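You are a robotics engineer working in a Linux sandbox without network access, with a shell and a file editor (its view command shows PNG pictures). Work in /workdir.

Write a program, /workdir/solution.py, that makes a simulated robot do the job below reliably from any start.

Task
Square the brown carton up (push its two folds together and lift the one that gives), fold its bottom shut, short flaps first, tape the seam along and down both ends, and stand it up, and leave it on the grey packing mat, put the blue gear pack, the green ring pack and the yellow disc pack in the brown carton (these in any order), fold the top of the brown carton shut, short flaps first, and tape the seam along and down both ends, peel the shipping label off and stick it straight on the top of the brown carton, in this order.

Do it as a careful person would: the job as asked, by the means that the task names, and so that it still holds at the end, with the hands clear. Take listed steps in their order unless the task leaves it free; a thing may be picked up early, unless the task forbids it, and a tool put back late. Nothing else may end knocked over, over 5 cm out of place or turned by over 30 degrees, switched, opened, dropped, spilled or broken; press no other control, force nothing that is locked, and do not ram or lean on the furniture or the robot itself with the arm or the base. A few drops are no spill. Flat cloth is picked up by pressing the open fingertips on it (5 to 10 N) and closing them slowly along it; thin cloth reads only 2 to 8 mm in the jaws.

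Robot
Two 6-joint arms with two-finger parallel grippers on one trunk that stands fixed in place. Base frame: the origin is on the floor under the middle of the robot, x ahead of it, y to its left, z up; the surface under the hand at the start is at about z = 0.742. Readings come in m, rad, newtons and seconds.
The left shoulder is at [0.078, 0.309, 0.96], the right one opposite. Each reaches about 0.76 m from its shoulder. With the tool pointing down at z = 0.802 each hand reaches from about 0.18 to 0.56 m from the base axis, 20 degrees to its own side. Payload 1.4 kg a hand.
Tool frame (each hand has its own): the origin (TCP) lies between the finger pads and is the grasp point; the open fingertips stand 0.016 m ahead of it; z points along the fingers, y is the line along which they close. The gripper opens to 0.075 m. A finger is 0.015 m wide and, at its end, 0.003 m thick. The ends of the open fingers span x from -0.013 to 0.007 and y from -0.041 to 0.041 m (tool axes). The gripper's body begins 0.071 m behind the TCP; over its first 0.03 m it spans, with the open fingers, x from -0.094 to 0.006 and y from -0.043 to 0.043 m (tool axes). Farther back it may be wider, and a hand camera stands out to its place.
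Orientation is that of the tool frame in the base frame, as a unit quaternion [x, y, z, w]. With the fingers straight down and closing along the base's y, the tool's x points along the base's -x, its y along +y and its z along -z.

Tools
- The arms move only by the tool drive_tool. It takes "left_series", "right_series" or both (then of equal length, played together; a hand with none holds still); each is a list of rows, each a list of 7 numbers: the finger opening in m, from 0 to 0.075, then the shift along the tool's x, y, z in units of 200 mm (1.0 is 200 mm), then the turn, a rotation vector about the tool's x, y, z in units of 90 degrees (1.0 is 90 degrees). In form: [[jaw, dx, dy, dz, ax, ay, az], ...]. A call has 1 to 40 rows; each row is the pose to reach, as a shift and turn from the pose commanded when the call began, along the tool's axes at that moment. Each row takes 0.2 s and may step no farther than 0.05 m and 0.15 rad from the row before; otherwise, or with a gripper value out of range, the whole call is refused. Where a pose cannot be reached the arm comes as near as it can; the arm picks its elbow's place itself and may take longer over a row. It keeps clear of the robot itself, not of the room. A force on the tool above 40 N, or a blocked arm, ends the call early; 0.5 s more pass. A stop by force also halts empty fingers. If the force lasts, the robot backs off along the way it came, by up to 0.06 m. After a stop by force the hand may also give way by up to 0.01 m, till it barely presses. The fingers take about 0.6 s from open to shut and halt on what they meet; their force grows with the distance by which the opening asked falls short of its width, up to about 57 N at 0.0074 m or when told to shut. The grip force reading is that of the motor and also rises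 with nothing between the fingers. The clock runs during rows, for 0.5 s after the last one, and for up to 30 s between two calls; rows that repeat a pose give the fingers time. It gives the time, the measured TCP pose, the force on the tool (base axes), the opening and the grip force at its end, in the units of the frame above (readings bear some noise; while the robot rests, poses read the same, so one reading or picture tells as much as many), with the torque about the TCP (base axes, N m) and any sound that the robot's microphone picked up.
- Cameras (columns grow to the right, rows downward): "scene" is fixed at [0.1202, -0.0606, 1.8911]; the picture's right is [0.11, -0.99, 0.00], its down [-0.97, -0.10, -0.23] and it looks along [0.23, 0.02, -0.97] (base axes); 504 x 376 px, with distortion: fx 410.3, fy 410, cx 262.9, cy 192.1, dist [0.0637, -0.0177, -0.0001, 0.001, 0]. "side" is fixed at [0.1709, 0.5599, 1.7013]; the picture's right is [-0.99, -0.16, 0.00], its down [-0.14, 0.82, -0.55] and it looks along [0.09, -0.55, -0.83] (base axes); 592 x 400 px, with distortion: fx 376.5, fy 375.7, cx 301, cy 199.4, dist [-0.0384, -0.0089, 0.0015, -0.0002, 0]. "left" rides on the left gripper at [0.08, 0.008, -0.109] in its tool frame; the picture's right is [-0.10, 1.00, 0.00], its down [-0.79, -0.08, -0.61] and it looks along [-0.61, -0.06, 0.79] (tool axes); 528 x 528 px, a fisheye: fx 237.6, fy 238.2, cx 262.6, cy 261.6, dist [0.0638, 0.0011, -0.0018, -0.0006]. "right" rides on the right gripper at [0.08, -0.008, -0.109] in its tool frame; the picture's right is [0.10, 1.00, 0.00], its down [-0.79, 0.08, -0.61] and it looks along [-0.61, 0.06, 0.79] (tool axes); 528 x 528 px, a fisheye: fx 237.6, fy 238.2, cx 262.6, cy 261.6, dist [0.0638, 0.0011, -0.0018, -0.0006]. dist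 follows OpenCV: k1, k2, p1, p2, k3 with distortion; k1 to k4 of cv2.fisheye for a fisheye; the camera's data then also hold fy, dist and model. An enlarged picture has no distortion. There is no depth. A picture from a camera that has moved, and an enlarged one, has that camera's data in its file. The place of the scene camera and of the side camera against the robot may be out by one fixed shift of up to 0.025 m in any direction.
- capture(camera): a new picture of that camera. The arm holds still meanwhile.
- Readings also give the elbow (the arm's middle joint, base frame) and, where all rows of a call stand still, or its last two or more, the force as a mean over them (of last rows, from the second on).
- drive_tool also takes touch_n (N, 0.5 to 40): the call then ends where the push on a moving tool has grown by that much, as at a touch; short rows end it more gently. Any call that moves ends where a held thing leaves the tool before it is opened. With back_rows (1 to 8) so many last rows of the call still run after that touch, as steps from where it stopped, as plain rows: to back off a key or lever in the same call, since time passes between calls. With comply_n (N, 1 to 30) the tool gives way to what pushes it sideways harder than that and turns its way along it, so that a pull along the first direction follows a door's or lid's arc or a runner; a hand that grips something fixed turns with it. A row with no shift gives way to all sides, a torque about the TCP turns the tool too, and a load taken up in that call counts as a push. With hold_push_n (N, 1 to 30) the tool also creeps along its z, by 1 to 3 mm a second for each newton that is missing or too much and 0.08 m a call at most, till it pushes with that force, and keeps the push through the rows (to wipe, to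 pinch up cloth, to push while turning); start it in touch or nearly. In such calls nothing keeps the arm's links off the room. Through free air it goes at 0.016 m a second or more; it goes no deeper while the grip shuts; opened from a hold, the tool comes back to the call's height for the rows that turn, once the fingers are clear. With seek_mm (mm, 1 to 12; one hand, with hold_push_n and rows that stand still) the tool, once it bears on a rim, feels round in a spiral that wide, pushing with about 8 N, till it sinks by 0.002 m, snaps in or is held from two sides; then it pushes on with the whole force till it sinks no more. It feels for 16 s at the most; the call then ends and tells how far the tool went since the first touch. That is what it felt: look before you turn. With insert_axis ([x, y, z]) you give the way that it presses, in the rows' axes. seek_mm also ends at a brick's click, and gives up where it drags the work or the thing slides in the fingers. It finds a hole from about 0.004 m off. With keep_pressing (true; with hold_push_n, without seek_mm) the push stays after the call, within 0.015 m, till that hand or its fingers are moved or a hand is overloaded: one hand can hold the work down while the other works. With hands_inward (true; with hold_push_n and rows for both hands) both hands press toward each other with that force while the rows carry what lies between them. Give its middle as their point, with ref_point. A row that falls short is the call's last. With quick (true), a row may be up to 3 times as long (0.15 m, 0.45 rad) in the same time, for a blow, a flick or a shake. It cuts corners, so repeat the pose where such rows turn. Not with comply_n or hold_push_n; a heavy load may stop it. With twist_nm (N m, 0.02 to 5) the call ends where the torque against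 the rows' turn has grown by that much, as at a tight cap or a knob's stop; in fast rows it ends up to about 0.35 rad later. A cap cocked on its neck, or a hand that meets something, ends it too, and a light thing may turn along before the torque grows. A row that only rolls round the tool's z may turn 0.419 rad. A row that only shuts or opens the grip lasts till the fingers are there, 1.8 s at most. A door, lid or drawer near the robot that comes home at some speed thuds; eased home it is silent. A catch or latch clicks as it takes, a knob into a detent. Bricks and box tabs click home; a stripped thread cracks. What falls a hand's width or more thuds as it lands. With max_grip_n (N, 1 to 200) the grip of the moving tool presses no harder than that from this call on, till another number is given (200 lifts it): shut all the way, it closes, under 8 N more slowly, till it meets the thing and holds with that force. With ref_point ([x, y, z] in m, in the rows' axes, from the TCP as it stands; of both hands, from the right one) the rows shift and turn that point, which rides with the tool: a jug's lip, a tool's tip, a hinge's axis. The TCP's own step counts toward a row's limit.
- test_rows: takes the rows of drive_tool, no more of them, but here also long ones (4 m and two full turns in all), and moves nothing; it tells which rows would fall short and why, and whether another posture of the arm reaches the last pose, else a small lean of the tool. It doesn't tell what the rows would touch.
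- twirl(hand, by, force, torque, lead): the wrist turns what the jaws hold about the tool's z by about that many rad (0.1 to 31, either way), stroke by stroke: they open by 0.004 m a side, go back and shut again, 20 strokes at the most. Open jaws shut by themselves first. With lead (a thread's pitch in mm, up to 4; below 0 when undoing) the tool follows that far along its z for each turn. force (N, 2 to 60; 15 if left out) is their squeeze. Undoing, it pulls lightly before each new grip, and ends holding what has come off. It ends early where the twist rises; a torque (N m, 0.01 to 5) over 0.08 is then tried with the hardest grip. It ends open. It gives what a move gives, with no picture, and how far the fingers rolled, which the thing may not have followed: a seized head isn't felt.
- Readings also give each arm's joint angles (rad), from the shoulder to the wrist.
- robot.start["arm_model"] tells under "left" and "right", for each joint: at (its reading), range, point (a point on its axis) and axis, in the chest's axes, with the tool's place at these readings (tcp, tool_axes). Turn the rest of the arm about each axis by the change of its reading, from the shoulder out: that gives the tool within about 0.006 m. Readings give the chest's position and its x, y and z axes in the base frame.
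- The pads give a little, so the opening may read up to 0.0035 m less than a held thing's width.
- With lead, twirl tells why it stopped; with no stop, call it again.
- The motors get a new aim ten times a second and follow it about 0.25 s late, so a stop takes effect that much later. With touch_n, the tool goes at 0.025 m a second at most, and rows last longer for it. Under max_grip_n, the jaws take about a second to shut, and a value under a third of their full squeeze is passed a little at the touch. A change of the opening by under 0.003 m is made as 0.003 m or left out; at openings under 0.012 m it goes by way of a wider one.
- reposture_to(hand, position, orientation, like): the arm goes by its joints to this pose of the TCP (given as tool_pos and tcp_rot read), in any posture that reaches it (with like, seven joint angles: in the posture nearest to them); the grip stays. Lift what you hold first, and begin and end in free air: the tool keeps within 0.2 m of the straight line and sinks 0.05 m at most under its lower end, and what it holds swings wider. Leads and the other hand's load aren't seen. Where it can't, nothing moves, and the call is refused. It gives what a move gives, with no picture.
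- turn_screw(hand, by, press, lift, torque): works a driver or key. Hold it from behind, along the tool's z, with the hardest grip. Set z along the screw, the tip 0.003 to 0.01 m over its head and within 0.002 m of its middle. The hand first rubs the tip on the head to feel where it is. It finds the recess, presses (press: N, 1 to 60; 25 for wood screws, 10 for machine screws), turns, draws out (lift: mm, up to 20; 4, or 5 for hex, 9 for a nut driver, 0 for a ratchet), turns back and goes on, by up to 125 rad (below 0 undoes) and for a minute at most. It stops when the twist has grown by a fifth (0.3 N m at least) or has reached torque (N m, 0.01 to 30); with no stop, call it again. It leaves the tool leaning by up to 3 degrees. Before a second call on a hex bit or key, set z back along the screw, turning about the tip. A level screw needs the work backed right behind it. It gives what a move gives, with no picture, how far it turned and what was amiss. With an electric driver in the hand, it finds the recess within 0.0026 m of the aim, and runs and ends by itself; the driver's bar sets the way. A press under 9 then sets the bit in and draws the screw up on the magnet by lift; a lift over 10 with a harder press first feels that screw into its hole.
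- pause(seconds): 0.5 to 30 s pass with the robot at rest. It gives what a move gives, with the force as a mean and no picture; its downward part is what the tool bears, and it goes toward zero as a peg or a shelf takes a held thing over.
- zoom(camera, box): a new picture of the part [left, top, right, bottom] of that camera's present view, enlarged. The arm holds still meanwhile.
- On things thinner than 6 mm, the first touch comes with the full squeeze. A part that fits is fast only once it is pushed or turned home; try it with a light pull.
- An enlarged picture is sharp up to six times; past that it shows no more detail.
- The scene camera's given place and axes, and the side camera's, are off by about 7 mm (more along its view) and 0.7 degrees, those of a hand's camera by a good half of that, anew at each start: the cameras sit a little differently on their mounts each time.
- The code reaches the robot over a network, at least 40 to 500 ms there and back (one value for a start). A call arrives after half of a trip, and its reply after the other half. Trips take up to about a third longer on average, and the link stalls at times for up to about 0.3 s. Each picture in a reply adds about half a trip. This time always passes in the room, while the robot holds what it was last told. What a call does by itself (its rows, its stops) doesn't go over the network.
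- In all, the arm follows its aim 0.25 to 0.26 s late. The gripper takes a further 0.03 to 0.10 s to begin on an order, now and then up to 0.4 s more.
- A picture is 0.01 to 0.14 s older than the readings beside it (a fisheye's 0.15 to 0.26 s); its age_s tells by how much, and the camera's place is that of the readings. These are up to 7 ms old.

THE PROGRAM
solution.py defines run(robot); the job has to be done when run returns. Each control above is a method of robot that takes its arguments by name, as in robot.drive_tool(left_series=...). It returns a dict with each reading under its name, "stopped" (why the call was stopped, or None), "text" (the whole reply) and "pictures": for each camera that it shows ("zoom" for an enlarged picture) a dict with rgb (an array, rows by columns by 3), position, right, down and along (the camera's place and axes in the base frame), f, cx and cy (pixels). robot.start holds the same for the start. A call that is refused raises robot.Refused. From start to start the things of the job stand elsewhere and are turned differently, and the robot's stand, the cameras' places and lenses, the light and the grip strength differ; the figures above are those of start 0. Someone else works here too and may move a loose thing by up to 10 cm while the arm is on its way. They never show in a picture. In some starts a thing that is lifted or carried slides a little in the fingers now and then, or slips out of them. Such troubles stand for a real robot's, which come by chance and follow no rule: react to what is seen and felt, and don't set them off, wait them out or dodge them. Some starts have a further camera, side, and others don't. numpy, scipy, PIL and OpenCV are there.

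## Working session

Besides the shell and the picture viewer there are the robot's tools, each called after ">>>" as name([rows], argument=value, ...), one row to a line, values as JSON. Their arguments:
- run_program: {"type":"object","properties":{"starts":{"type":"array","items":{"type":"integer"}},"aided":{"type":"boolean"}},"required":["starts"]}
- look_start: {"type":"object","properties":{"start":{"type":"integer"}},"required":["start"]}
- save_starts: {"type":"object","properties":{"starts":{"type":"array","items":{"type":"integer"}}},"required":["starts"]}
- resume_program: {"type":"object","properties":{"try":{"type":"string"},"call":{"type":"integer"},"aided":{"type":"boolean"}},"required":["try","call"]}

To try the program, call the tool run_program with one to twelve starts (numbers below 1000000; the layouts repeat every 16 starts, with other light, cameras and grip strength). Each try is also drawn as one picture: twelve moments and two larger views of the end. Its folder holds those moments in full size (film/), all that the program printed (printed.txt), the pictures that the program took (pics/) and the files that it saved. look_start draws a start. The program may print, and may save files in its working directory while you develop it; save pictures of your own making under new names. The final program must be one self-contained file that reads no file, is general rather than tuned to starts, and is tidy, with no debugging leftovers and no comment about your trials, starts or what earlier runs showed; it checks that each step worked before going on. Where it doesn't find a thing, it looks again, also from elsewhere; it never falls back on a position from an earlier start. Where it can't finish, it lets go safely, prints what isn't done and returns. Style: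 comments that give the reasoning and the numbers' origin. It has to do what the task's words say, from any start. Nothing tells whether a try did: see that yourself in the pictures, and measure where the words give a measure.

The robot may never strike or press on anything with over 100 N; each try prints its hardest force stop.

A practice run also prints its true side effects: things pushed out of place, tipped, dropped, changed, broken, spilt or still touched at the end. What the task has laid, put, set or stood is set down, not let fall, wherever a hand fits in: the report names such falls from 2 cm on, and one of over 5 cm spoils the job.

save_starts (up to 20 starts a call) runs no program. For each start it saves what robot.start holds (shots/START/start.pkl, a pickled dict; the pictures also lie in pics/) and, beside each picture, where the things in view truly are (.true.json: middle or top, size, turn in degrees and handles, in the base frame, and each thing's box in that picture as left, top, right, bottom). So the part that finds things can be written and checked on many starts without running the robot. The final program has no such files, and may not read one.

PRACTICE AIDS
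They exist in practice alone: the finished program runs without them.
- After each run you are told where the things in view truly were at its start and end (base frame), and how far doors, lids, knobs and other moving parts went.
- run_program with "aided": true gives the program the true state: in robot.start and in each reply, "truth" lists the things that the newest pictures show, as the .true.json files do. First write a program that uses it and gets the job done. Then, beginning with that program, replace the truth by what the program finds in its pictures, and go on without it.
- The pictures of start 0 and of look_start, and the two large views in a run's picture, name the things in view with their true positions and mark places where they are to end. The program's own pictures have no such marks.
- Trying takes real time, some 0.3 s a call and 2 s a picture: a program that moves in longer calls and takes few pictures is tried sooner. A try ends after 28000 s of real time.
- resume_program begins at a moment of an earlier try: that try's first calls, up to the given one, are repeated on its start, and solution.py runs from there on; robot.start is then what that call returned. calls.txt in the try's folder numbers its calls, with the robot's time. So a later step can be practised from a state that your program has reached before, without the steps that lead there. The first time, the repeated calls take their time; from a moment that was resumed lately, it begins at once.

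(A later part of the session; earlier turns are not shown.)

>>> run_program(starts=[22,20,18], aided=true)

```text
start 22: the program ran to its end; ended at 188 s after 87 calls; force stops 0; side effects: none; picture: runs/066_start22/film.png
truly, at the start (base frame, m): grey packing mat top [0.385, -0.25, 0.742], turned -90.0 degrees; blue gear pack middle [0.365, 0.194, 0.754], turned -23.0 degrees; brown carton inside top [0.38, -0.178, 0.82], turned -172.0 degrees; green ring pack middle [0.233, 0.035, 0.755], turned -68.0 degrees; yellow disc pack middle [0.452, 0.069, 0.754], turned 3.0 degrees; shipping label middle [0.55, 0.064, 0.815], turned -101.0 degrees; brown carton left wall middle [0.42, -0.217, 0.75], turned to 2.0 degrees (shut 90.0, open 0.0); brown carton left bottom flap middle [0.409, -0.133, 0.75], turned to 0.0 degrees (shut 90.0, open 0.0); brown carton left top flap middle [0.432, -0.302, 0.75], turned to 0.0 degrees (shut 90.0, open 0.0); brown carton front bottom flap middle [0.374, -0.134, 0.744], turned to 0.0 degrees (shut 90.0, open 0.0); brown carton front top flap middle [0.397, -0.31, 0.744], turned to 0.0 degrees (shut 90.0, open 0.0); brown carton back wall middle [0.237, -0.242, 0.753], turned to 178.0 degrees (shut 90.0, open 0.0); brown carton back bottom flap middle [0.225, -0.154, 0.753], turned to 0.0 degrees (shut 90.0, open 0.0); brown carton back top flap middle [0.249, -0.33, 0.753], turned to 0.0 degrees (shut 90.0, open 0.0); brown carton right bottom flap middle [0.191, -0.163, 0.746], turned to -0.0 degrees (shut 90.0, open 0.0); leaflet middle [0.707, -0.406, 0.873], turned -94.0 degrees
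truly, at the end (base frame, m): brown carton middle [0.432, -0.153, 0.868], turned -87.0 degrees; grey packing mat top [0.385, -0.25, 0.742], turned -90.0 degrees; blue gear pack middle [0.365, 0.194, 0.754], turned -23.0 degrees; brown carton inside top [0.509, -0.149, 0.912], turned -87.0 degrees; green ring pack middle [0.233, 0.035, 0.755], turned -68.0 degrees; yellow disc pack middle [0.452, 0.069, 0.754], turned 3.0 degrees; shipping label middle [0.55, 0.064, 0.815], turned -101.0 degrees; brown carton left bottom flap middle [0.504, -0.048, 0.952], turned to 1.2 degrees (shut 90.0, open 0.0); brown carton front bottom flap middle [0.433, -0.153, 0.957], turned to 0.0 degrees (shut 90.0, open 0.0); brown carton left wall middle [0.503, -0.048, 0.867], turned to 82.2 degrees (shut 90.0, open 0.0); brown carton right bottom flap middle [0.515, -0.272, 0.952], turned to -1.2 degrees (shut 90.0, open 0.0); brown carton left top flap middle [0.502, -0.049, 0.783], turned to 1.3 degrees (shut 90.0, open 0.0); brown carton back bottom flap middle [0.585, -0.165, 0.955], turned to 1.3 degrees (shut 90.0, open 0.0); brown carton front top flap middle [0.431, -0.153, 0.78], turned to 1.1 degrees (shut 90.0, open 0.0); brown carton right wall middle [0.514, -0.271, 0.867], turned to 82.2 degrees (shut 90.0, open 0.0); brown carton back wall middle [0.585, -0.165, 0.866], turned to 97.8 degrees (shut 90.0, open 0.0)
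truly, parts that move: brown carton left wall turns from 90 (shut) to 0 (open) degrees: 2 at the start, 2 to 135 on the way, 82.2 at the end; brown carton left bottom flap turns from 90 (shut) to 0 (open) degrees: 0 at the start, 0 to 1.9 on the way, 1.2 at the end; brown carton left top flap turns from 90 (shut) to 0 (open) degrees: 0 at the start, 0 to 6.3 on the way, 1.3 at the end; brown carton front bottom flap turns from 90 (shut) to 0 (open) degrees: 0 at the start, -0.1 to 5.7 on the way, 0 at the end; brown carton front top flap turns from 90 (shut) to 0 (open) degrees: 0 at the start, 0 to 1.1 on the way, 1.1 at the end; brown carton back wall turns from 90 (shut) to 0 (open) degrees: 178 at the start, 45 to 178 on the way, 97.8 at the end; brown carton back bottom flap turns from 90 (shut) to 0 (open) degrees: 0 at the start, -18.8 to 9.9 on the way, 1.3 at the end; brown carton back top flap turns from 90 (shut) to 0 (open) degrees: 0 at the start, -2.9 to 0.5 on the way, -1.2 at the end
carton 0.95; gun 0.55; feeder 0.62; blue pack 0.65; green pack 0.78; yellow pack 0.62;   saw 27 carton 0.95 [310 -230 823] yaw -172.6 [2 0 0 0 -0 0 0 -0 -0] moved [0 0 0]
== found at call 27, t 41, real 67
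slide goal [427 -233 742]
  saw 40 carton 0.93 [420 -234 821] yaw -135.0 [2 1 0 -1 -0 1 0 -1 -0] moved [-7 -1 1]
  saw 55 carton 0.86 [438 -225 821] yaw -99.4 [3 1 0 -1 -0 1 0 -1 -1] moved [12 8 0]
      err [-0.6 -1.1 0.6] -0.3 bbf=0 fbf=0 lbf=0 rbf=-0 btf=0 ftf=-0 ltf=0 bw=178 lw=2
== slid at call 55, t 104, real 153
   lifter -1 [-32 115 46]
   watch 66 l[-2 -1 -0][-5 1 11] r[-1 2 1][-1 3 2] bbf=0 fbf=-0 lbf=0 rbf=-0 btf=0 ftf=-0 ltf=0 bw=178 lw=2
  saw 74 carton 0.79 [455 -158 821] yaw -98.4 [83 -0 -2 -2 0 1 0 -2 2] moved [5 -1 -0]
      err [-1.2 -0.3 -0.0] -0.2 bbf=0 fbf=-0 lbf=1 rbf=-1 btf=-1 ftf=-0 ltf=1 rtf=-0 bw=98 lw=82 rw=82
== squared at call 74, t 150, real 221
stand goal [420 -158 742]
   flap gap 2.7
   watch 81 r[17 4 19][5 2 6] bbf=10 fbf=0 lbf=1 rbf=-1 btf=-1 ftf=-0 ltf=1 rtf=-0 bw=95 lw=85 rw=85
  saw 87 carton 0.19 [479 -156 863] yaw -104.6 [95 1 2 -6 -2 1 0 -2 2] moved [59 2 -4]
      err [-28.7 7.8 -4.3] -17.4 bbf=1 fbf=0 lbf=1 rbf=-1 btf=-1 ftf=1 ltf=1 rtf=-0 bw=98 lw=82 rw=82
== stood at call 87, t 188, real 281

start 20: the program ran to its end; ended at 150 s after 69 calls; force stops 0; side effects: none; picture: runs/066_start20/film.png
truly, at the start (base frame, m): brown carton middle [0.564, -0.257, 0.744], turned -126.0 degrees; grey packing mat top [0.585, -0.25, 0.742], turned -90.0 degrees; blue gear pack middle [0.452, 0.23, 0.754], turned -51.0 degrees; brown carton inside top [0.528, -0.231, 0.82], turned -126.0 degrees; green ring pack middle [0.476, 0.001, 0.756], turned 156.0 degrees; yellow disc pack middle [0.484, 0.089, 0.754], turned 75.0 degrees; shipping label middle [0.686, 0.073, 0.815], turned -78.0 degrees; brown carton back bottom flap middle [0.405, -0.327, 0.753], turned to 0.0 degrees (shut 90.0, open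 0.0); brown carton front bottom flap middle [0.492, -0.205, 0.744], turned to 0.0 degrees (shut 90.0, open 0.0); brown carton right bottom flap middle [0.387, -0.358, 0.746], turned to -0.0 degrees (shut 90.0, open 0.0); brown carton left bottom flap middle [0.516, -0.179, 0.75], turned to 0.0 degrees (shut 90.0, open 0.0); brown carton back wall middle [0.477, -0.379, 0.753], turned to 178.0 degrees (shut 90.0, open 0.0); brown carton right wall middle [0.456, -0.408, 0.746], turned to 2.0 degrees (shut 90.0, open 0.0); brown carton left wall middle [0.585, -0.229, 0.75], turned to 2.0 degrees (shut 90.0, open 0.0)
truly, at the end (base frame, m): brown carton middle [0.382, -0.156, 0.866], turned -84.0 degrees; grey packing mat top [0.585, -0.25, 0.742], turned -90.0 degrees; blue gear pack middle [0.452, 0.23, 0.754], turned -51.0 degrees; brown carton inside top [0.458, -0.149, 0.912], turned -84.0 degrees; green ring pack middle [0.476, 0.003, 0.756], turned 156.0 degrees; yellow disc pack middle [0.484, 0.089, 0.754], turned 75.0 degrees; shipping label middle [0.686, 0.073, 0.815], turned -78.0 degrees; brown carton front bottom flap middle [0.381, -0.156, 0.955], turned to 0.1 degrees (shut 90.0, open 0.0); brown carton right bottom flap middle [0.468, -0.268, 0.952], turned to 0.2 degrees (shut 90.0, open 0.0); brown carton left bottom flap middle [0.447, -0.046, 0.952], turned to 0.5 degrees (shut 90.0, open 0.0); brown carton back bottom flap middle [0.533, -0.158, 0.957], turned to 1.4 degrees (shut 90.0, open 0.0); brown carton right wall middle [0.47, -0.268, 0.867], turned to 83.5 degrees (shut 90.0, open 0.0); brown carton left wall middle [0.448, -0.046, 0.867], turned to 83.5 degrees (shut 90.0, open 0.0); brown carton back wall middle [0.535, -0.158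, 0.868], turned to 96.5 degrees (shut 90.0, open 0.0); brown carton front top flap middle [0.384, -0.156, 0.778], turned to 1.3 degrees (shut 90.0, open 0.0); brown carton right top flap middle [0.471, -0.268, 0.783], turned to -0.0 degrees (shut 90.0, open 0.0)
truly, parts that move: brown carton back bottom flap turns from 90 (shut) to 0 (open) degrees: 0 at the start, -18.4 to 6.9 on the way, 1.4 at the end; brown carton front bottom flap turns from 90 (shut) to 0 (open) degrees: 0 at the start, -4.3 to 0.1 on the way, 0.1 at the end; brown carton right bottom flap turns from 90 (shut) to 0 (open) degrees: -0 at the start, -0.1 to 0.2 on the way, 0.2 at the end; brown carton left bottom flap turns from 90 (shut) to 0 (open) degrees: 0 at the start, 0 to 0.5 on the way, 0.5 at the end; brown carton back wall turns from 90 (shut) to 0 (open) degrees: 178 at the start, 45 to 178 on the way, 96.5 at the end; brown carton right wall turns from 90 (shut) to 0 (open) degrees: 2 at the start, 2 to 135 on the way, 83.5 at the end; brown carton left wall turns from 90 (shut) to 0 (open) degrees: 2 at the start, 2 to 84 on the way, 83.5 at the end; brown carton back top flap turns from 90 (shut) to 0 (open) degrees: 0 at the start, 0 to 0.6 on the way, 0.6 at the end
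carton 0.76; gun 0.71; feeder 0.85; blue pack 0.62; green pack 0.92; yellow pack 0.60;   saw 27 carton 0.86 [522 -316 821] yaw -125.5 [2 -0 0 0 -1 0 -1 -0 -0] moved [0 0 0]
      err [1.3 -1.1 0.7] 0.2 bbf=0 fbf=0 lbf=0 rbf=-0 btf=0 ftf=0 ltf=0 rtf=-0 bw=178 lw=2 rw=2
== found at call 27, t 39, real 63
slide goal [517 -231 742]
  saw 38 carton 0.89 [517 -253 821] yaw -97.0 [2 -0 0 0 -1 0 -1 -1 -1] moved [-0 3 0]
      err [-1.5 0.6 0.3] -0.3 bbf=-0 fbf=0 lbf=0 rbf=0 btf=0 ftf=0 ltf=0 rtf=-0 bw=178 lw=2 rw=2
== slid at call 38, t 68, real 102
   lifter -1 [-30 130 45]
   watch 49 l[1 -1 1][-3 -0 9] r[-1 -1 0][0 -1 2] bbf=-0 fbf=-1 lbf=0 rbf=0 btf=0 ftf=0 ltf=0 rtf=-0 bw=178 lw=2 rw=2
  saw 57 carton 0.74 [530 -185 821] yaw -95.6 [83 -0 2 0 -1 4 1 -1 -1] moved [4 -1 0]
      err [-1.4 0.6 0.4] 0.0 bbf=-0 fbf=-1 lbf=0 rbf=0 btf=0 ftf=1 ltf=0 rtf=-0 bw=97 lw=83 rw=83
== squared at call 57, t 113, real 167
stand goal [445 -157 742]
   flap gap 2.8
   watch 63 r[11 2 15][6 2 4] bbf=7 fbf=0 lbf=0 rbf=0 btf=0 ftf=1 ltf=0 rtf=-0 bw=96 lw=84 rw=84
  saw 69 carton 0.69 [458 -155 868] yaw -84.1 [83 -2 2 1 -1 2 1 -1 0] moved [13 1 1]
      err [-0.2 -0.6 1.4] -0.4 bbf=1 fbf=0 lbf=0 rbf=0 btf=1 ftf=1 ltf=0 rtf=-0 bw=96 lw=84 rw=84
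== stood at call 69, t 150, real 218

start 18: the program ran to its end; ended at 170 s after 79 calls; force stops 0; side effects: none; picture: runs/066_start18/film.png
truly, at the start (base frame, m): brown carton middle [0.45, -0.28, 0.744], turned -101.0 degrees; grey packing mat top [0.385, -0.3, 0.742], turned -90.0 degrees; blue gear pack middle [0.442, -0.063, 0.755], turned -12.0 degrees; brown carton inside top [0.406, -0.272, 0.82], turned -101.0 degrees; green ring pack middle [0.429, 0.231, 0.755], turned 88.0 degrees; yellow disc pack middle [0.406, 0.057, 0.754], turned 133.0 degrees; shipping label middle [0.552, -0.006, 0.815], turned -116.0 degrees; brown carton left bottom flap middle [0.373, -0.23, 0.75], turned to 0.0 degrees (shut 90.0, open 0.0); brown carton front bottom flap middle [0.363, -0.263, 0.744], turned to 0.0 degrees (shut 90.0, open 0.0); brown carton left wall middle [0.457, -0.246, 0.75], turned to 2.0 degrees (shut 90.0, open 0.0); brown carton back bottom flap middle [0.334, -0.41, 0.753], turned to 0.0 degrees (shut 90.0, open 0.0); brown carton right bottom flap middle [0.331, -0.446, 0.746], turned to -0.0 degrees (shut 90.0, open 0.0); brown carton back wall middle [0.421, -0.427, 0.753], turned to 178.0 degrees (shut 90.0, open 0.0); brown carton left top flap middle [0.54, -0.262, 0.75], turned to 0.0 degrees (shut 90.0, open 0.0); brown carton front top flap middle [0.537, -0.297, 0.744], turned to 0.0 degrees (shut 90.0, open 0.0); brown carton right wall middle [0.415, -0.462, 0.746], turned to 2.0 degrees (shut 90.0, open 0.0)
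truly, at the end (base frame, m): brown carton middle [0.438, -0.185, 0.868], turned -88.0 degrees; grey packing mat top [0.385, -0.3, 0.742], turned -90.0 degrees; blue gear pack middle [0.446, -0.048, 0.754], turned -10.0 degrees; brown carton inside top [0.515, -0.182, 0.912], turned -88.0 degrees; green ring pack middle [0.429, 0.231, 0.755], turned 88.0 degrees; yellow disc pack middle [0.406, 0.057, 0.754], turned 133.0 degrees; shipping label middle [0.552, -0.006, 0.815], turned -116.0 degrees; brown carton left bottom flap middle [0.506, -0.103, 0.952], turned to 1.1 degrees (shut 90.0, open 0.0); brown carton front bottom flap middle [0.439, -0.185, 0.957], turned to -0.1 degrees (shut 90.0, open 0.0); brown carton left wall middle [0.505, -0.103, 0.867], turned to 64.5 degrees (shut 90.0, open 0.0); brown carton right bottom flap middle [0.513, -0.327, 0.952], turned to -1.2 degrees (shut 90.0, open 0.0); brown carton left top flap middle [0.504, -0.102, 0.783], turned to -0.7 degrees (shut 90.0, open 0.0); brown carton front top flap middle [0.437, -0.185, 0.78], turned to 0.9 degrees (shut 90.0, open 0.0); brown carton back bottom flap middle [0.58, -0.244, 0.955], turned to 1.5 degrees (shut 90.0, open 0.0); brown carton right wall middle [0.513, -0.326, 0.867], turned to 64.5 degrees (shut 90.0, open 0.0); label feeder middle [0.606, -0.033, 0.777], turned -116.0 degrees
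truly, parts that move: brown carton left bottom flap turns from 90 (shut) to 0 (open) degrees: 0 at the start, 0 to 1.2 on the way, 1.1 at the end; brown carton front bottom flap turns from 90 (shut) to 0 (open) degrees: 0 at the start, -0.3 to 0.6 on the way, -0.1 at the end; brown carton left wall turns from 90 (shut) to 0 (open) degrees: 2 at the start, 2 to 73.3 on the way, 64.5 at the end; brown carton back bottom flap turns from 90 (shut) to 0 (open) degrees: 0 at the start, -20.4 to 12.1 on the way, 1.5 at the end; brown carton right bottom flap turns from 90 (shut) to 0 (open) degrees: -0 at the start, -2.2 to -0 on the way, -1.2 at the end; brown carton back wall turns from 90 (shut) to 0 (open) degrees: 178 at the start, 62.2 to 178 on the way, 114.6 at the end; brown carton left top flap turns from 90 (shut) to 0 (open) degrees: 0 at the start, -0.7 to 0 on the way, -0.7 at the end; brown carton front top flap turns from 90 (shut) to 0 (open) degrees: 0 at the start, 0 to 0.9 on the way, 0.9 at the end
carton 0.79; gun 0.68; feeder 0.71; blue pack 0.95; green pack 0.74; yellow pack 0.53;   saw 31 carton 0.96 [434 -355 821] yaw -101.3 [2 -0 0 0 -1 0 -0 0 -0] moved [0 0 0]
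      err [-0.1 -0.3 0.4] -0.0 bbf=0 fbf=0 lbf=0 rbf=-0 btf=0 ftf=0 ltf=0 rtf=-0 bw=178 lw=2 rw=2
== found at call 31, t 53, real 82
slide goal [426 -286 742]
  saw 46 carton 0.94 [441 -279 821] yaw -101.3 [2 1 -1 -0 -0 0 -0 -0 -0] moved [14 7 1]
      err [-1.2 0.0 0.4] 0.0 bbf=0 fbf=0 lbf=0 rbf=0 btf=0 ftf=0 ltf=0 rtf=-0 bw=178 lw=2 rw=2
== slid at call 46, t 83, real 120
   lifter -1 [-30 118 45]
   watch 58 l[0 -0 1][-2 3 11] r[-1 0 -0][-2 1 2] bbf=0 fbf=-0 lbf=0 rbf=0 btf=0 ftf=0 ltf=0 rtf=-0 bw=178 lw=2 rw=2
  saw 66 carton 0.75 [456 -239 821] yaw -101.1 [64 3 -1 -0 1 0 3 -2 1] moved [2 -29 -0]
      err [-1.3 -1.0 0.3] 0.2 bbf=0 fbf=-0 lbf=1 rbf=0 btf=-1 ftf=0 ltf=0 rtf=-0 bw=117 lw=63 rw=63
== squared at call 66, t 128, real 193
stand goal [420 -211 742]
   flap gap 2.7
   watch 73 r[18 1 22][5 1 7] bbf=12 fbf=-0 lbf=1 rbf=-2 btf=-1 ftf=0 ltf=0 rtf=-0 bw=113 lw=67 rw=67
  saw 79 carton 0.14 [419 -207 865] yaw -87.9 [67 1 -0 -1 1 0 3 -2 0] moved [-1 5 -2]
      err [52.8 -47.0 -2.2] 0.4 bbf=2 fbf=-0 lbf=1 rbf=-1 btf=-1 ftf=1 ltf=-1 rtf=-0 bw=115 lw=64 rw=64
== stood at call 79, t 169, real 255
```

```bash
cd /workdir; cat src/geo0.py | sed -n '/def gun_pose/,$p'; cat src/plan0.py src/steps0.py
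```

```text
def gun_pose(p, t, pitch):
    c, s = math.cos(math.radians(pitch)), math.sin(math.radians(pitch))
    u = -t * c - Z * s; v = -t * s + Z * c; R = np.column_stack([u, v, np.cross(u, v)])
    return pose(p - R @ ROLLER, R)
def glide(b, h, T, n=8, **kw):
    qa, qb = ik(h, b.des[h])[0], ik(h, T)[0]
    return b.go(**{h: [fk(h, qa + (qb - qa) * u) for u in np.linspace(0, 1, n + 1)[1:]]}, **kw)
def claw(A, th, psi=20):
    Rr = rot(-A, th); z = A * math.cos(math.radians(psi)) + Rr @ np.cross(Z, A) * math.sin(math.radians(psi))
    return aim(z, y=Rr @ Z)
def rclaw(A, th, psi=40):
    Rr = rot(-A, th); z = -A * math.cos(math.radians(psi)) + Rr @ np.cross(Z, A) * math.sin(math.radians(psi))
    return aim(z, x=-A)
def pinch(yaw,cen,th,lead,psi=10,roll=-90,a0=0.02,d=.052,up=0,half=.1245):
    Rc=rot(Z,yaw)@rot(-X,th); s,c=math.sin(math.radians(th)),math.cos(math.radians(th))
    Fl=pose(V(cen[0],cen[1],.742+half*s+.077*c+up),Rc)@pose(V(0,-.051,.076),rot(-X,lead))
    return Fl@pose(V(a0,-d,0),ori(90+psi,90,roll))
def long_pose(C, yaw, s, th, zh=.1775, a0=-.02, r=.053, extra=0):
    t=math.radians(th); n=V(0,-math.cos(t),math.sin(t)); d=V(0,math.sin(t),math.cos(t))
    off=.005+extra+(0 if s>0 else max(0,math.tan(math.radians(46-th)))*(.075-r))
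    p=V(0,-.0765,zh)+d*r+n*off; p[1]*=s; n[1]*=s; p[0]=a0-s*(.008+.03*np.clip((th-40)/50,0,1))
    return put(app(C,p),ori(yaw+45,58,0) if s>0 else ori(yaw+135,42,0)), -C[:3,:3]@n
def carton_boxes(C, zh, short=(90,90), long=(0,0)):
    R=C[:3,:3]; W={'body':box(app(C,V(0,0,zh/2)),(.112,.078,zh/2),R)}
    for s,t,n in ((1,long[0],'ff'),(-1,long[1],'bf')):
        Q=rot(-X*s,t); W[n]=box(app(C,V(0,-s*.0765,zh)+Q@V(0,0,.0375)),(.108,.002,.0375),R@Q)
    for s,t,n in ((1,short[0],'lf'),(-1,short[1],'rf')):
        Q=rot(Y*s,t); W[n]=box(app(C,V(-s*.111,0,zh-.004)+Q@V(0,0,.0375)),(.002,.072,.0375),R@Q)
    return W
def hook(C, s, R, th, zh, a0, d=.028, lift=0):
    """finger edge across the free edge of long flap s (1 front, -1 back); returns pose, contact point (tool), inward direction"""
    inw=C[:3,1]*s; sy=np.sign((R@Y)@(inw-Z))
    at=V(.006,sy*(.003+.47*d),.016-d); tip=V(.006,sy*.003,.016); w=R@(at-tip); nu=math.degrees(math.atan2(w[2],w@inw)); L=math.hypot(w[2],w@inw)
    t=math.radians(th); H=app(C,V(a0,-s*.0765,zh)); dirn=inw*math.sin(t)+Z*math.cos(t); n=Z*math.sin(t)-inw*math.cos(t)
    if th<90-nu: p=H+dirn*.075+n*.002
    else: p=H+dirn*(.075-L)+n*.002+inw*(w@inw)+Z*w[2]
    return put(p+Z*lift,R,at), at, inw, nu

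def contact(R, n, g=0):
    c = np.array([(x, s * (g / 2 + .003), .016) for x in (-.008, .006) for s in (1, -1)])
    return c[np.argmin(c @ R.T @ n)]
def roll_frame(C, th, back=0, ax=(-.045, .12)):
    """bottom-up carton tipped by th about its back legs' edge, which is drawn toward the robot by back"""
    return C @ pose(V(0, .078 - back, 0), rot(-X, th)) @ pose(V(0, -.078, 0))
def squeeze_pose(Cr, s, R, off=0, ax=(-.045, .12)):
    n = Cr[:3, 0] * s
    return put(app(Cr, V(s * (.112 + off), *ax)), R, contact(R, n))
def search_ori(h, fn, W, azs, tilts, rolls, g=0, top=3):
    out = []
    for az in azs:
        for t in tilts:
            for r in rolls:
                R = ori(az, t, r); sc = 9; mm = 9; dd = {}
                for T, Wi in fn(R):
                    q, m = ik(h, T); mm = min(mm, m)
                    if m < 0.05: break
                    B, _ = balls(h, T, g); d = gap_to(B, W)
                    lean = (B[:, :3] - app(T, TIP)); dist = np.linalg.norm(lean, axis=1)
                    for k, bx in Wi.items():
                        e = np.abs((B[:, :3] - bx[0]) @ bx[2]) - bx[1]; e = np.linalg.norm(np.maximum(e, 0), axis=1) + np.minimum(e.max(1), 0) - B[:, 3]
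                        d[k] = float((e / np.minimum(dist / .1, 1))[dist > .025].min())
                    for k in d: dd[k] = min(dd.get(k, 9), d[k])
                else:
                    k = min(dd, key=dd.get); out.append((round(min(mm * .1, dd[k]), 3), az, t, r, round(float(mm), 2), k, round(dd[k], 3)))
    return sorted(out, reverse=True)[:top]

def see(b, cam='scene', n=0):
    b.cap(cam); b.angles(); t = b.truth['brown carton']
    print('    carton', t['centre'], t['yaw'], t['tilt'], t['foot_top_z'], )
def square(b):
    C, yaw = flat_frame(b.truth); P = lambda a, bb, z=0: app(C, V(a, bb, z)); A, B = C[:3, 0], C[:3, 1]
    RL = ori(yaw+90-28,45,-90); aL = V(0.006,-0.003,0.016)
    RR = ori(yaw+90+40,45,-90); aR = V(0.0,-0.039,0.016)
    b.go(left=put(P(0.015,-0.14,0.1),RL,aL), right=put(P(0.285,-0.03,0.08),RR,aR), jl=0, jr=0.075, quiet=True)
    zl = floor(b,'left',P(0.015,-0.145),RL,aL)-0.742
    b.go(left=put(P(0.015,-0.145,zl+0.025),RL,aL), quiet=True)
    servo(b,'left',put(P(0.015,-0.142,zl+0.0045),RL,aL),aL,axes=(2,),tol=0.001,quiet=True)
    b.go(left=shifted(b.des['left'],B*0.03),step=0.004,quiet=True)
    b.go(left=shifted(b.des['left'],V(0,0,-0.006)),fl=V(0,0,-8),n=4,hold=1,quiet=True)
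    b.cap('scene'); C, yaw = flat_frame(b.truth); A, B = C[:3, 0], C[:3, 1]
    zr = floor(b,'right',P(0.285,-0.03),RR,aR)-0.742
    b.go(right=put(P(0.285,-0.03,zr+0.003),RR,aR), quiet=True)
    b.go(right=put(P(0.248,-0.03,zr+0.003),RR,aR),step=0.004,quiet=True)
    def arc(aa, **kw): b.go(right=[put(P(0.11,-0.03,0)+rot(B,-a)@A*(0.138-min(a,90)*0.0002)+Z*zr,RR,aR) for a in aa],quiet=True,**kw)
    arc(range(10,50,10),step=0.005); see(b)
    arc(range(50,145,10),step=0.008,hold=8); see(b)
    arc(range(130,55,-10),step=0.01,hold=1); see(b)
    b.go(left=shifted(b.des['left'],Z*0.02-B*0.03),right=shifted(b.des['right'],A*0.03),fl=V(0,0,0),quiet=True)

def box_frame(b):
    """centre of the standing carton on the rim plane is not known from one entry: front wall middle + half width"""
    t=b.truth['brown carton']; R=rot(Z,t['yaw']); p=V(*t['centre'])+R@V(0,.0765,0); p[2]=.742
    return pose(p,R), t['yaw']
def get_gun(b, G0):
    Tg=put(V(-.045,-.017,-.018),ori(0,10,180)); Tu=put(V(-.06,-.017,-.018),ori(0,25,0))
    G1=pose(V(.45,-.541,.769),rot(Z,45)); b.at['right']=TIP
    b.go(right=put(V(.42,-.40,.98),ori(0,45,0)),jr=.06,quiet=True); glide(b,'right',shifted(G0@Tu,Z*.08),quiet=True)
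    b.go(right=G0@Tu,step=0.015,hold=1,quiet=True); b.go(jr=0,hold=3,quiet=True)
    b.mass['right']=(0.38,app(inv(Tu),V(0.01,0,0)))
    b.go(right=[shifted(G0@Tu,Z*.025),shifted(G1@Tu,Z*.025),G1@Tu],step=0.01,hold=1,quiet=True)
    b.mass['right']=(0,TIP); b.go(jr=.06,hold=3,quiet=True); b.go(right=shifted(G1@Tu,Z*.08),quiet=True)
    glide(b,'right',shifted(G1@Tg,Z*.08),quiet=True); b.cap('scene'); t=b.truth['red tape gun']
    G1=pose(V(*t['centre']),rot(Z,t['yaw']))
    b.go(right=shifted(G1@Tg,Z*.03),quiet=True); b.go(right=G1@Tg,step=0.01,hold=1,quiet=True); b.go(jr=0,hold=3)
    b.mass['right']=(0.38,app(inv(Tg),V(0.01,0,0))); b.mem['Tg']=Tg; b.mem['G1']=G1
    b.go(right=shifted(G1@Tg,Z*.1),step=0.015,hold=1,quiet=True)
    b.at['right']=app(inv(Tg),ROLLER)
def fold_long(b, h, s, daz, tilt, a0, zh, look=True):
    b.cap('scene'); C, yaw = box_frame(b); R=ori(yaw+daz,tilt,0)
    H=lambda t,lift=0: hook(C,s,R,t,zh,a0,d=.024,lift=lift)[0]; _,b.at[h],inw,nu=hook(C,s,R,0,zh,a0)
    def F(t):
        n=math.radians(min(nu,90-t)); f=.38/(.075*math.sin(math.radians(t+nu))) if t<90-nu else 7.5
        return f*(inw*math.sin(n)-Z*math.cos(n))
    k='fl' if h=='left' else 'fr_'
    b.go(**{h:H(0,.04)},quiet=True); b.go(**{h:H(0,.002)},step=.01,hold=1,quiet=True); b.go(**{k:F(0)*.7},n=2,quiet=True)
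    for ths in ((5,15,30),(45,60),(75,92)):
        b.go(**{h:[H(t) for t in ths],k:[F(t) for t in ths]},step=0.008,hold=1)
        if look: see(b); b.cap('side')
    b.go(**{h:[H(70),H(45,.005),H(35,.035)],k:[-Z*3,Z*0,Z*0]},quiet=True); see(b)
def roll(b, a, z, ph, nd, N, k=(1,1), n=3, say=True):
    """roller to (a,z) in the box frame; nd: surface normal's angle from +a toward up; N push"""
    C=b.mem['C']; A,B=C[:3,0],C[:3,1]; nn=A*math.cos(math.radians(nd))+Z*math.sin(math.radians(nd)); t=np.cross(nn,B)
    D=b.mem.setdefault('D',np.zeros(3)); p=app(C,V(a,0,z))
    r=b.go(right=gun_pose(p,-A,ph)@b.mem['Tg'],fr_=D-nn*N+t*b.mem.get('pull',0),n=n,step=.008,quiet=True)
    e=app(b.T['right'],b.at['right'])-p; q=app(inv(C),p+e)
    D-=110*(k[0]*t*(e@t)+k[1]*B*(e@B))+(110*nn*(e@nn) if N==0 else 0)
    er=np.degrees(logR(b.T['right'][:3,:3]@b.des['right'][:3,:3].T))@C[:3,:3]
    if say: print('  roll %.0f %.0f p%.0f ->'%(a*1e3,z*1e3,ph),(q*1e3).round(),'rot',er.round(),'D',(D@C[:3,:3]).round(1),'felt',(b.felt('right')@C[:3,:3]).round())
    return q
```

```bash
cd /workdir && for e in 28 31 34 35 38 39 40; do echo "#### e$e"; cat exp/e$e.py; done
```

```text
#### e28

def run(robot):
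    b = Bot(robot); b.cap('scene')
    C, yaw = box_frame(b); A, B = C[:3, 0], C[:3, 1]; P=lambda a,bb,z: app(C,V(a,bb,z))
    b.at['right']=b.at['left']=V(.006,0,.016)
    def fl(s,th,r=.06,off=0.003):
        t=math.radians(th); n=V(-math.cos(t),0,math.sin(t)); d=V(math.sin(t),0,math.cos(t))
        p=V(-.111,0,.1735)+d*r+n*off; p[0]*=s
        return put(app(C,p),ori(yaw+(0 if s>0 else 170),min(40,170-th) if s>0 else min(25,165-th),0),V(.006,0,.016))
    def up(): b.go(left=[fl(1,t) for t in (120,90,50)],right=[fl(-1,t) for t in (120,90,50)],quiet=True); see(b)
    b.go(left=fl(1,50),right=fl(-1,50),quiet=True)
    b.go(left=[fl(1,t) for t in (70,90,110,125)],right=[fl(-1,t) for t in (70,90,110,125)],step=0.008,hold=1); see(b)
    robot.pause(seconds=8); see(b); up()
    b.go(left=[fl(1,t) for t in (70,90,110,125,140,155)],right=[fl(-1,t) for t in (70,90,110,125,140,155)],step=0.008,hold=1); see(b); b.cap('side')
    b.go(fl=-A*4,fr_=A*4,n=2,hold=1); see(b)
    b.go(fl=A*0,fr_=A*0,quiet=True); up(); b.cap('side')
#### e31

def run(robot):
    b = Bot(robot); b.cap('scene')
    C, yaw = box_frame(b); A, B = C[:3, 0], C[:3, 1]; P=lambda a,bb,z: app(C,V(a,bb,z))
    b.go(left=put(P(-.06,-.02,.275),ori(yaw,60,0)),right=put(P(.09,0,.28),ori(yaw+150,50,0)),quiet=True)
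    b.go(right=put(P(.17,0,.28),ori(yaw+135,50,0)),quiet=True)
    fold_long(b,'left',1,-18,65,-.03,.1775)
    b.go(left=put(P(-.17,-.02,.28),ori(yaw,60,0)),quiet=True,jl=.075)
    fold_long(b,'right',-1,150,58,.02,.1775)
    b.go(right=put(P(.17,0,.28),ori(yaw+135,50,0)),quiet=True); see(b)
    C, yaw = box_frame(b); A, B = C[:3, 0], C[:3, 1]; b.mem['C']=C; b.at['left']=V(.006,0,.016)
    b.go(left=[put(P(-.07,0,z),ori(yaw,55,0),V(.006,0,.016)) for z in (.26,.22,.181)],fl=[Z*0,-Z*6,-Z*10],step=.01,hold=1); see(b)
    b.go(fl=-Z*16,n=2,hold=1); see(b); b.cap('side')
    get_gun(b,pose(V(.469,-.541,.769),rot(Z,10)))
    glide(b,'right',gun_pose(P(.2,0,.15),-A,95)@b.mem['Tg'],hold=1); see(b); b.show('gun')
#### e34

def run(robot):
    b = Bot(robot); b.cap('scene'); b.cap('side')
    C, yaw = box_frame(b); A, B = C[:3, 0], C[:3, 1]; P=lambda a,bb,z: app(C,V(a,bb,z)); Tg=b.mem['Tg']; b.mem['C']=C
    def look(a=.1,z=.16): b.zoom_at('side',P(a,0,z),.25); b.angles()
    for i in range(3): roll(b,.14,.125,100,0,0)
    roll(b,.126,.125,100,0,3); b.mem['pull']=2
    for z in (.14,.155,.17,.18): q=roll(b,.124,z,100,0,3)
    look()
    roll(b,.120,.189,97,30,3); roll(b,.112,.193,92,60,3); roll(b,.10,.193,85,90,4); look()
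    for a,ph in ((.085,78),(.07,70),(.05,65),(.03,60),(.01,60)): roll(b,a,.193,ph,90,6)
    look(.06); b.cap('left'); see(b)
#### e35

def run(robot):
    b = Bot(robot); b.cap('scene'); b.cap('side')
    C=b.mem['C']; yaw=-77; A, B = C[:3, 0], C[:3, 1]; P=lambda a,bb,z: app(C,V(a,bb,z)); Tg=b.mem['Tg']
    def look(a=-.1,z=.16,cam='left'): b.cap(cam); b.zoom_at(cam,P(a,0,z),.25); b.angles()
    roll(b,-.0,.193,60,90,6)
    b.go(fl=Z*0,n=2,quiet=True); b.go(left=shifted(b.des['left'],-A*.06+Z*.02),quiet=True); see(b)
    b.go(left=put(P(-.2,-.17,.2),ori(yaw+60,65,0)),quiet=True)
    for a,ph in ((-.02,60),(-.045,60),(-.07,60),(-.09,60),(-.105,60)): roll(b,a,.193,ph,90,6)
    look(); see(b)
    roll(b,-.12,.193,60,90,2); b.mem['D'][2]=0
    for a in (-.14,-.16,-.17): roll(b,a,.191,60,90,0)
    look(-.13); see(b)
    for ph in (80,100): roll(b,-.17,.191,ph,90,0,n=5); look(-.13)
    see(b)
#### e38

def run(robot):
    b = Bot(robot); b.cap('scene')
    C=b.mem['C']; yaw=-77; A, B = C[:3, 0], C[:3, 1]; P=lambda a,bb,z: app(C,V(a,bb,z)); Tg=b.mem['Tg']
    b.go(left=[put(P(-.35,-.02,.22),ori(yaw+45,55,0)),put(P(-.30,-.07,.12),ori(yaw+20,60,0))],quiet=True,jl=.075); b.cap('left')
    def look(a=-.13,z=.16,cam='left'): b.zoom_at(cam,P(a,0,z),.2)
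    b.mem['pull']=0; b.mem['D']=V(0,0,1.)
    for a,z,ph in ((-.16,.19,80),(-.155,.17,65),(-.148,.145,62),(-.14,.135,62),(-.14,.135,72),(-.14,.135,82),(-.14,.135,90),(-.14,.135,97)):
        roll(b,a,z,ph,90,0,n=4)
        if z<.16: look()
    see(b)
    roll(b,-.16,.15,90,90,0); look(); roll(b,-.18,.2,80,90,0); look();roll(b,-.18,.28,80,90,0); look(); see(b); b.zoom_at('side',P(-.11,0,.16),.25)
#### e39

def run(robot):
    b = Bot(robot); b.cap('scene')
    C=b.mem['C']; yaw=-77; A, B = C[:3, 0], C[:3, 1]; P=lambda a,bb,z: app(C,V(a,bb,z)); Tg=b.mem['Tg']
    Lw=[put(V(.40,.30,1.12),ori(-20,50,0)),put(P(-.2,-.06,.42),ori(yaw+44,50,0)),put(P(-.05,-.06,.30),ori(yaw+44,42,0)),put(P(-.05,-.055,.195),ori(yaw+44,40,0))]
    b.at['left']=TIP
    b.go(left=Lw[0],quiet=True,jl=0)
    b.mem['pull']=0; b.mem['D']=V(0,0,1.)
    for a,z,ph in ((-.16,.19,70),(-.155,.185,40),(-.15,.175,12),(-.145,.17,12)): roll(b,a,z,ph,90,0,n=4)
    b.go(left=Lw[1:]); b.go(left=shifted(Lw[-1],-Z*.017),fl=-Z*9,n=5,hold=2); see(b); b.cap('side')
    def look(): b.zoom_at('side',P(-.11,0,.16),.25)
    roll(b,-.13,.168,12,90,0); roll(b,-.124,.168,12,180,2); see(b); roll(b,-.124,.168,12,180,4); see(b); look()
    for z in (.16,.15,.14,.13,.12): roll(b,-.124,z,15,180,4.5); see(b)
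    look()
    roll(b,-.135,.12,15,180,0); b.go(left=Lw[-1],fl=Z*0,quiet=True); b.go(left=Lw[-2::-1]); see(b)
    for ph in (35,50,62,75): roll(b,-.14,.115,ph,180,0)
    roll(b,-.17,.2,75,90,0); roll(b,-.17,.3,75,90,0); see(b); look(); 
    b.go(left=[put(P(-.35,-.02,.22),ori(yaw+45,55,0)),put(P(-.30,-.07,.12),ori(yaw+20,60,0))],quiet=True,jl=.075); b.cap('left'); b.zoom_at('left',P(-.11,0,.15),.2)
#### e40

def run(robot):
    b = Bot(robot); b.cap('scene')
    Tg=b.mem['Tg']; G1=b.mem['G1']
    b.go(fr_=Z*0,quiet=True); C=b.mem['C']; b.go(right=gun_pose(app(C,V(.22,0,.25)),-C[:3,0],80)@Tg,quiet=True); glide(b,'right',shifted(G1@Tg,Z*.11),n=12,quiet=True); b.go(right=shifted(G1@Tg,Z*.04))
    b.go(right=shifted(G1@Tg,-Z*.002),step=.008,hold=1); b.mass['right']=(0,TIP); b.go(jr=.06,hold=3); b.go(right=shifted(G1@Tg,Z*.1),quiet=True)
    b.cap('scene'); print(G1); b.show('gun'); C,yaw=box_frame(b); A,B=C[:3,0],C[:3,1]
    RL=ori(yaw+15,50,90); RR=ori(yaw+150,50,-135)
    b.at['left']=contact(RL,-A); b.at['right']=contact(RR,A)
    S=lambda K,off=0,dz=0: dict(left=shifted(squeeze_pose(K,-1,RL,off),Z*dz),right=shifted(squeeze_pose(K,1,RR,off),Z*dz))
    glide(b,'right',S(C,.05,.03)['right'],jr=0,quiet=True); glide(b,'left',S(C,.05,.03)['left'],jl=0,quiet=True)
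    b.go(**S(C,.012),hold=1); b.go(**S(C,0),step=.005,fl=A*1,fr_=-A*1,quiet=True); b.go(fl=A*5,fr_=-A*5,n=3,hold=1); see(b); b.cap('side')
    b.go(**S(roll_frame(C,0,.07),0,.002),step=.01,hold=1); see(b)
    for t in (15,30,45,60,75,90):
        b.go(**S(roll_frame(C,t,.07+t*.0004),0,-.005),step=.008,hold=1); see(b); b.cap('side')
    K=roll_frame(C,90,.07+.036); b.go(fl=A*0,fr_=A*0,n=2,quiet=True); b.go(**S(K,.04,.01),quiet=True); b.go(**S(K,.06,.08),quiet=True); see(b); b.show('carton inside')
```

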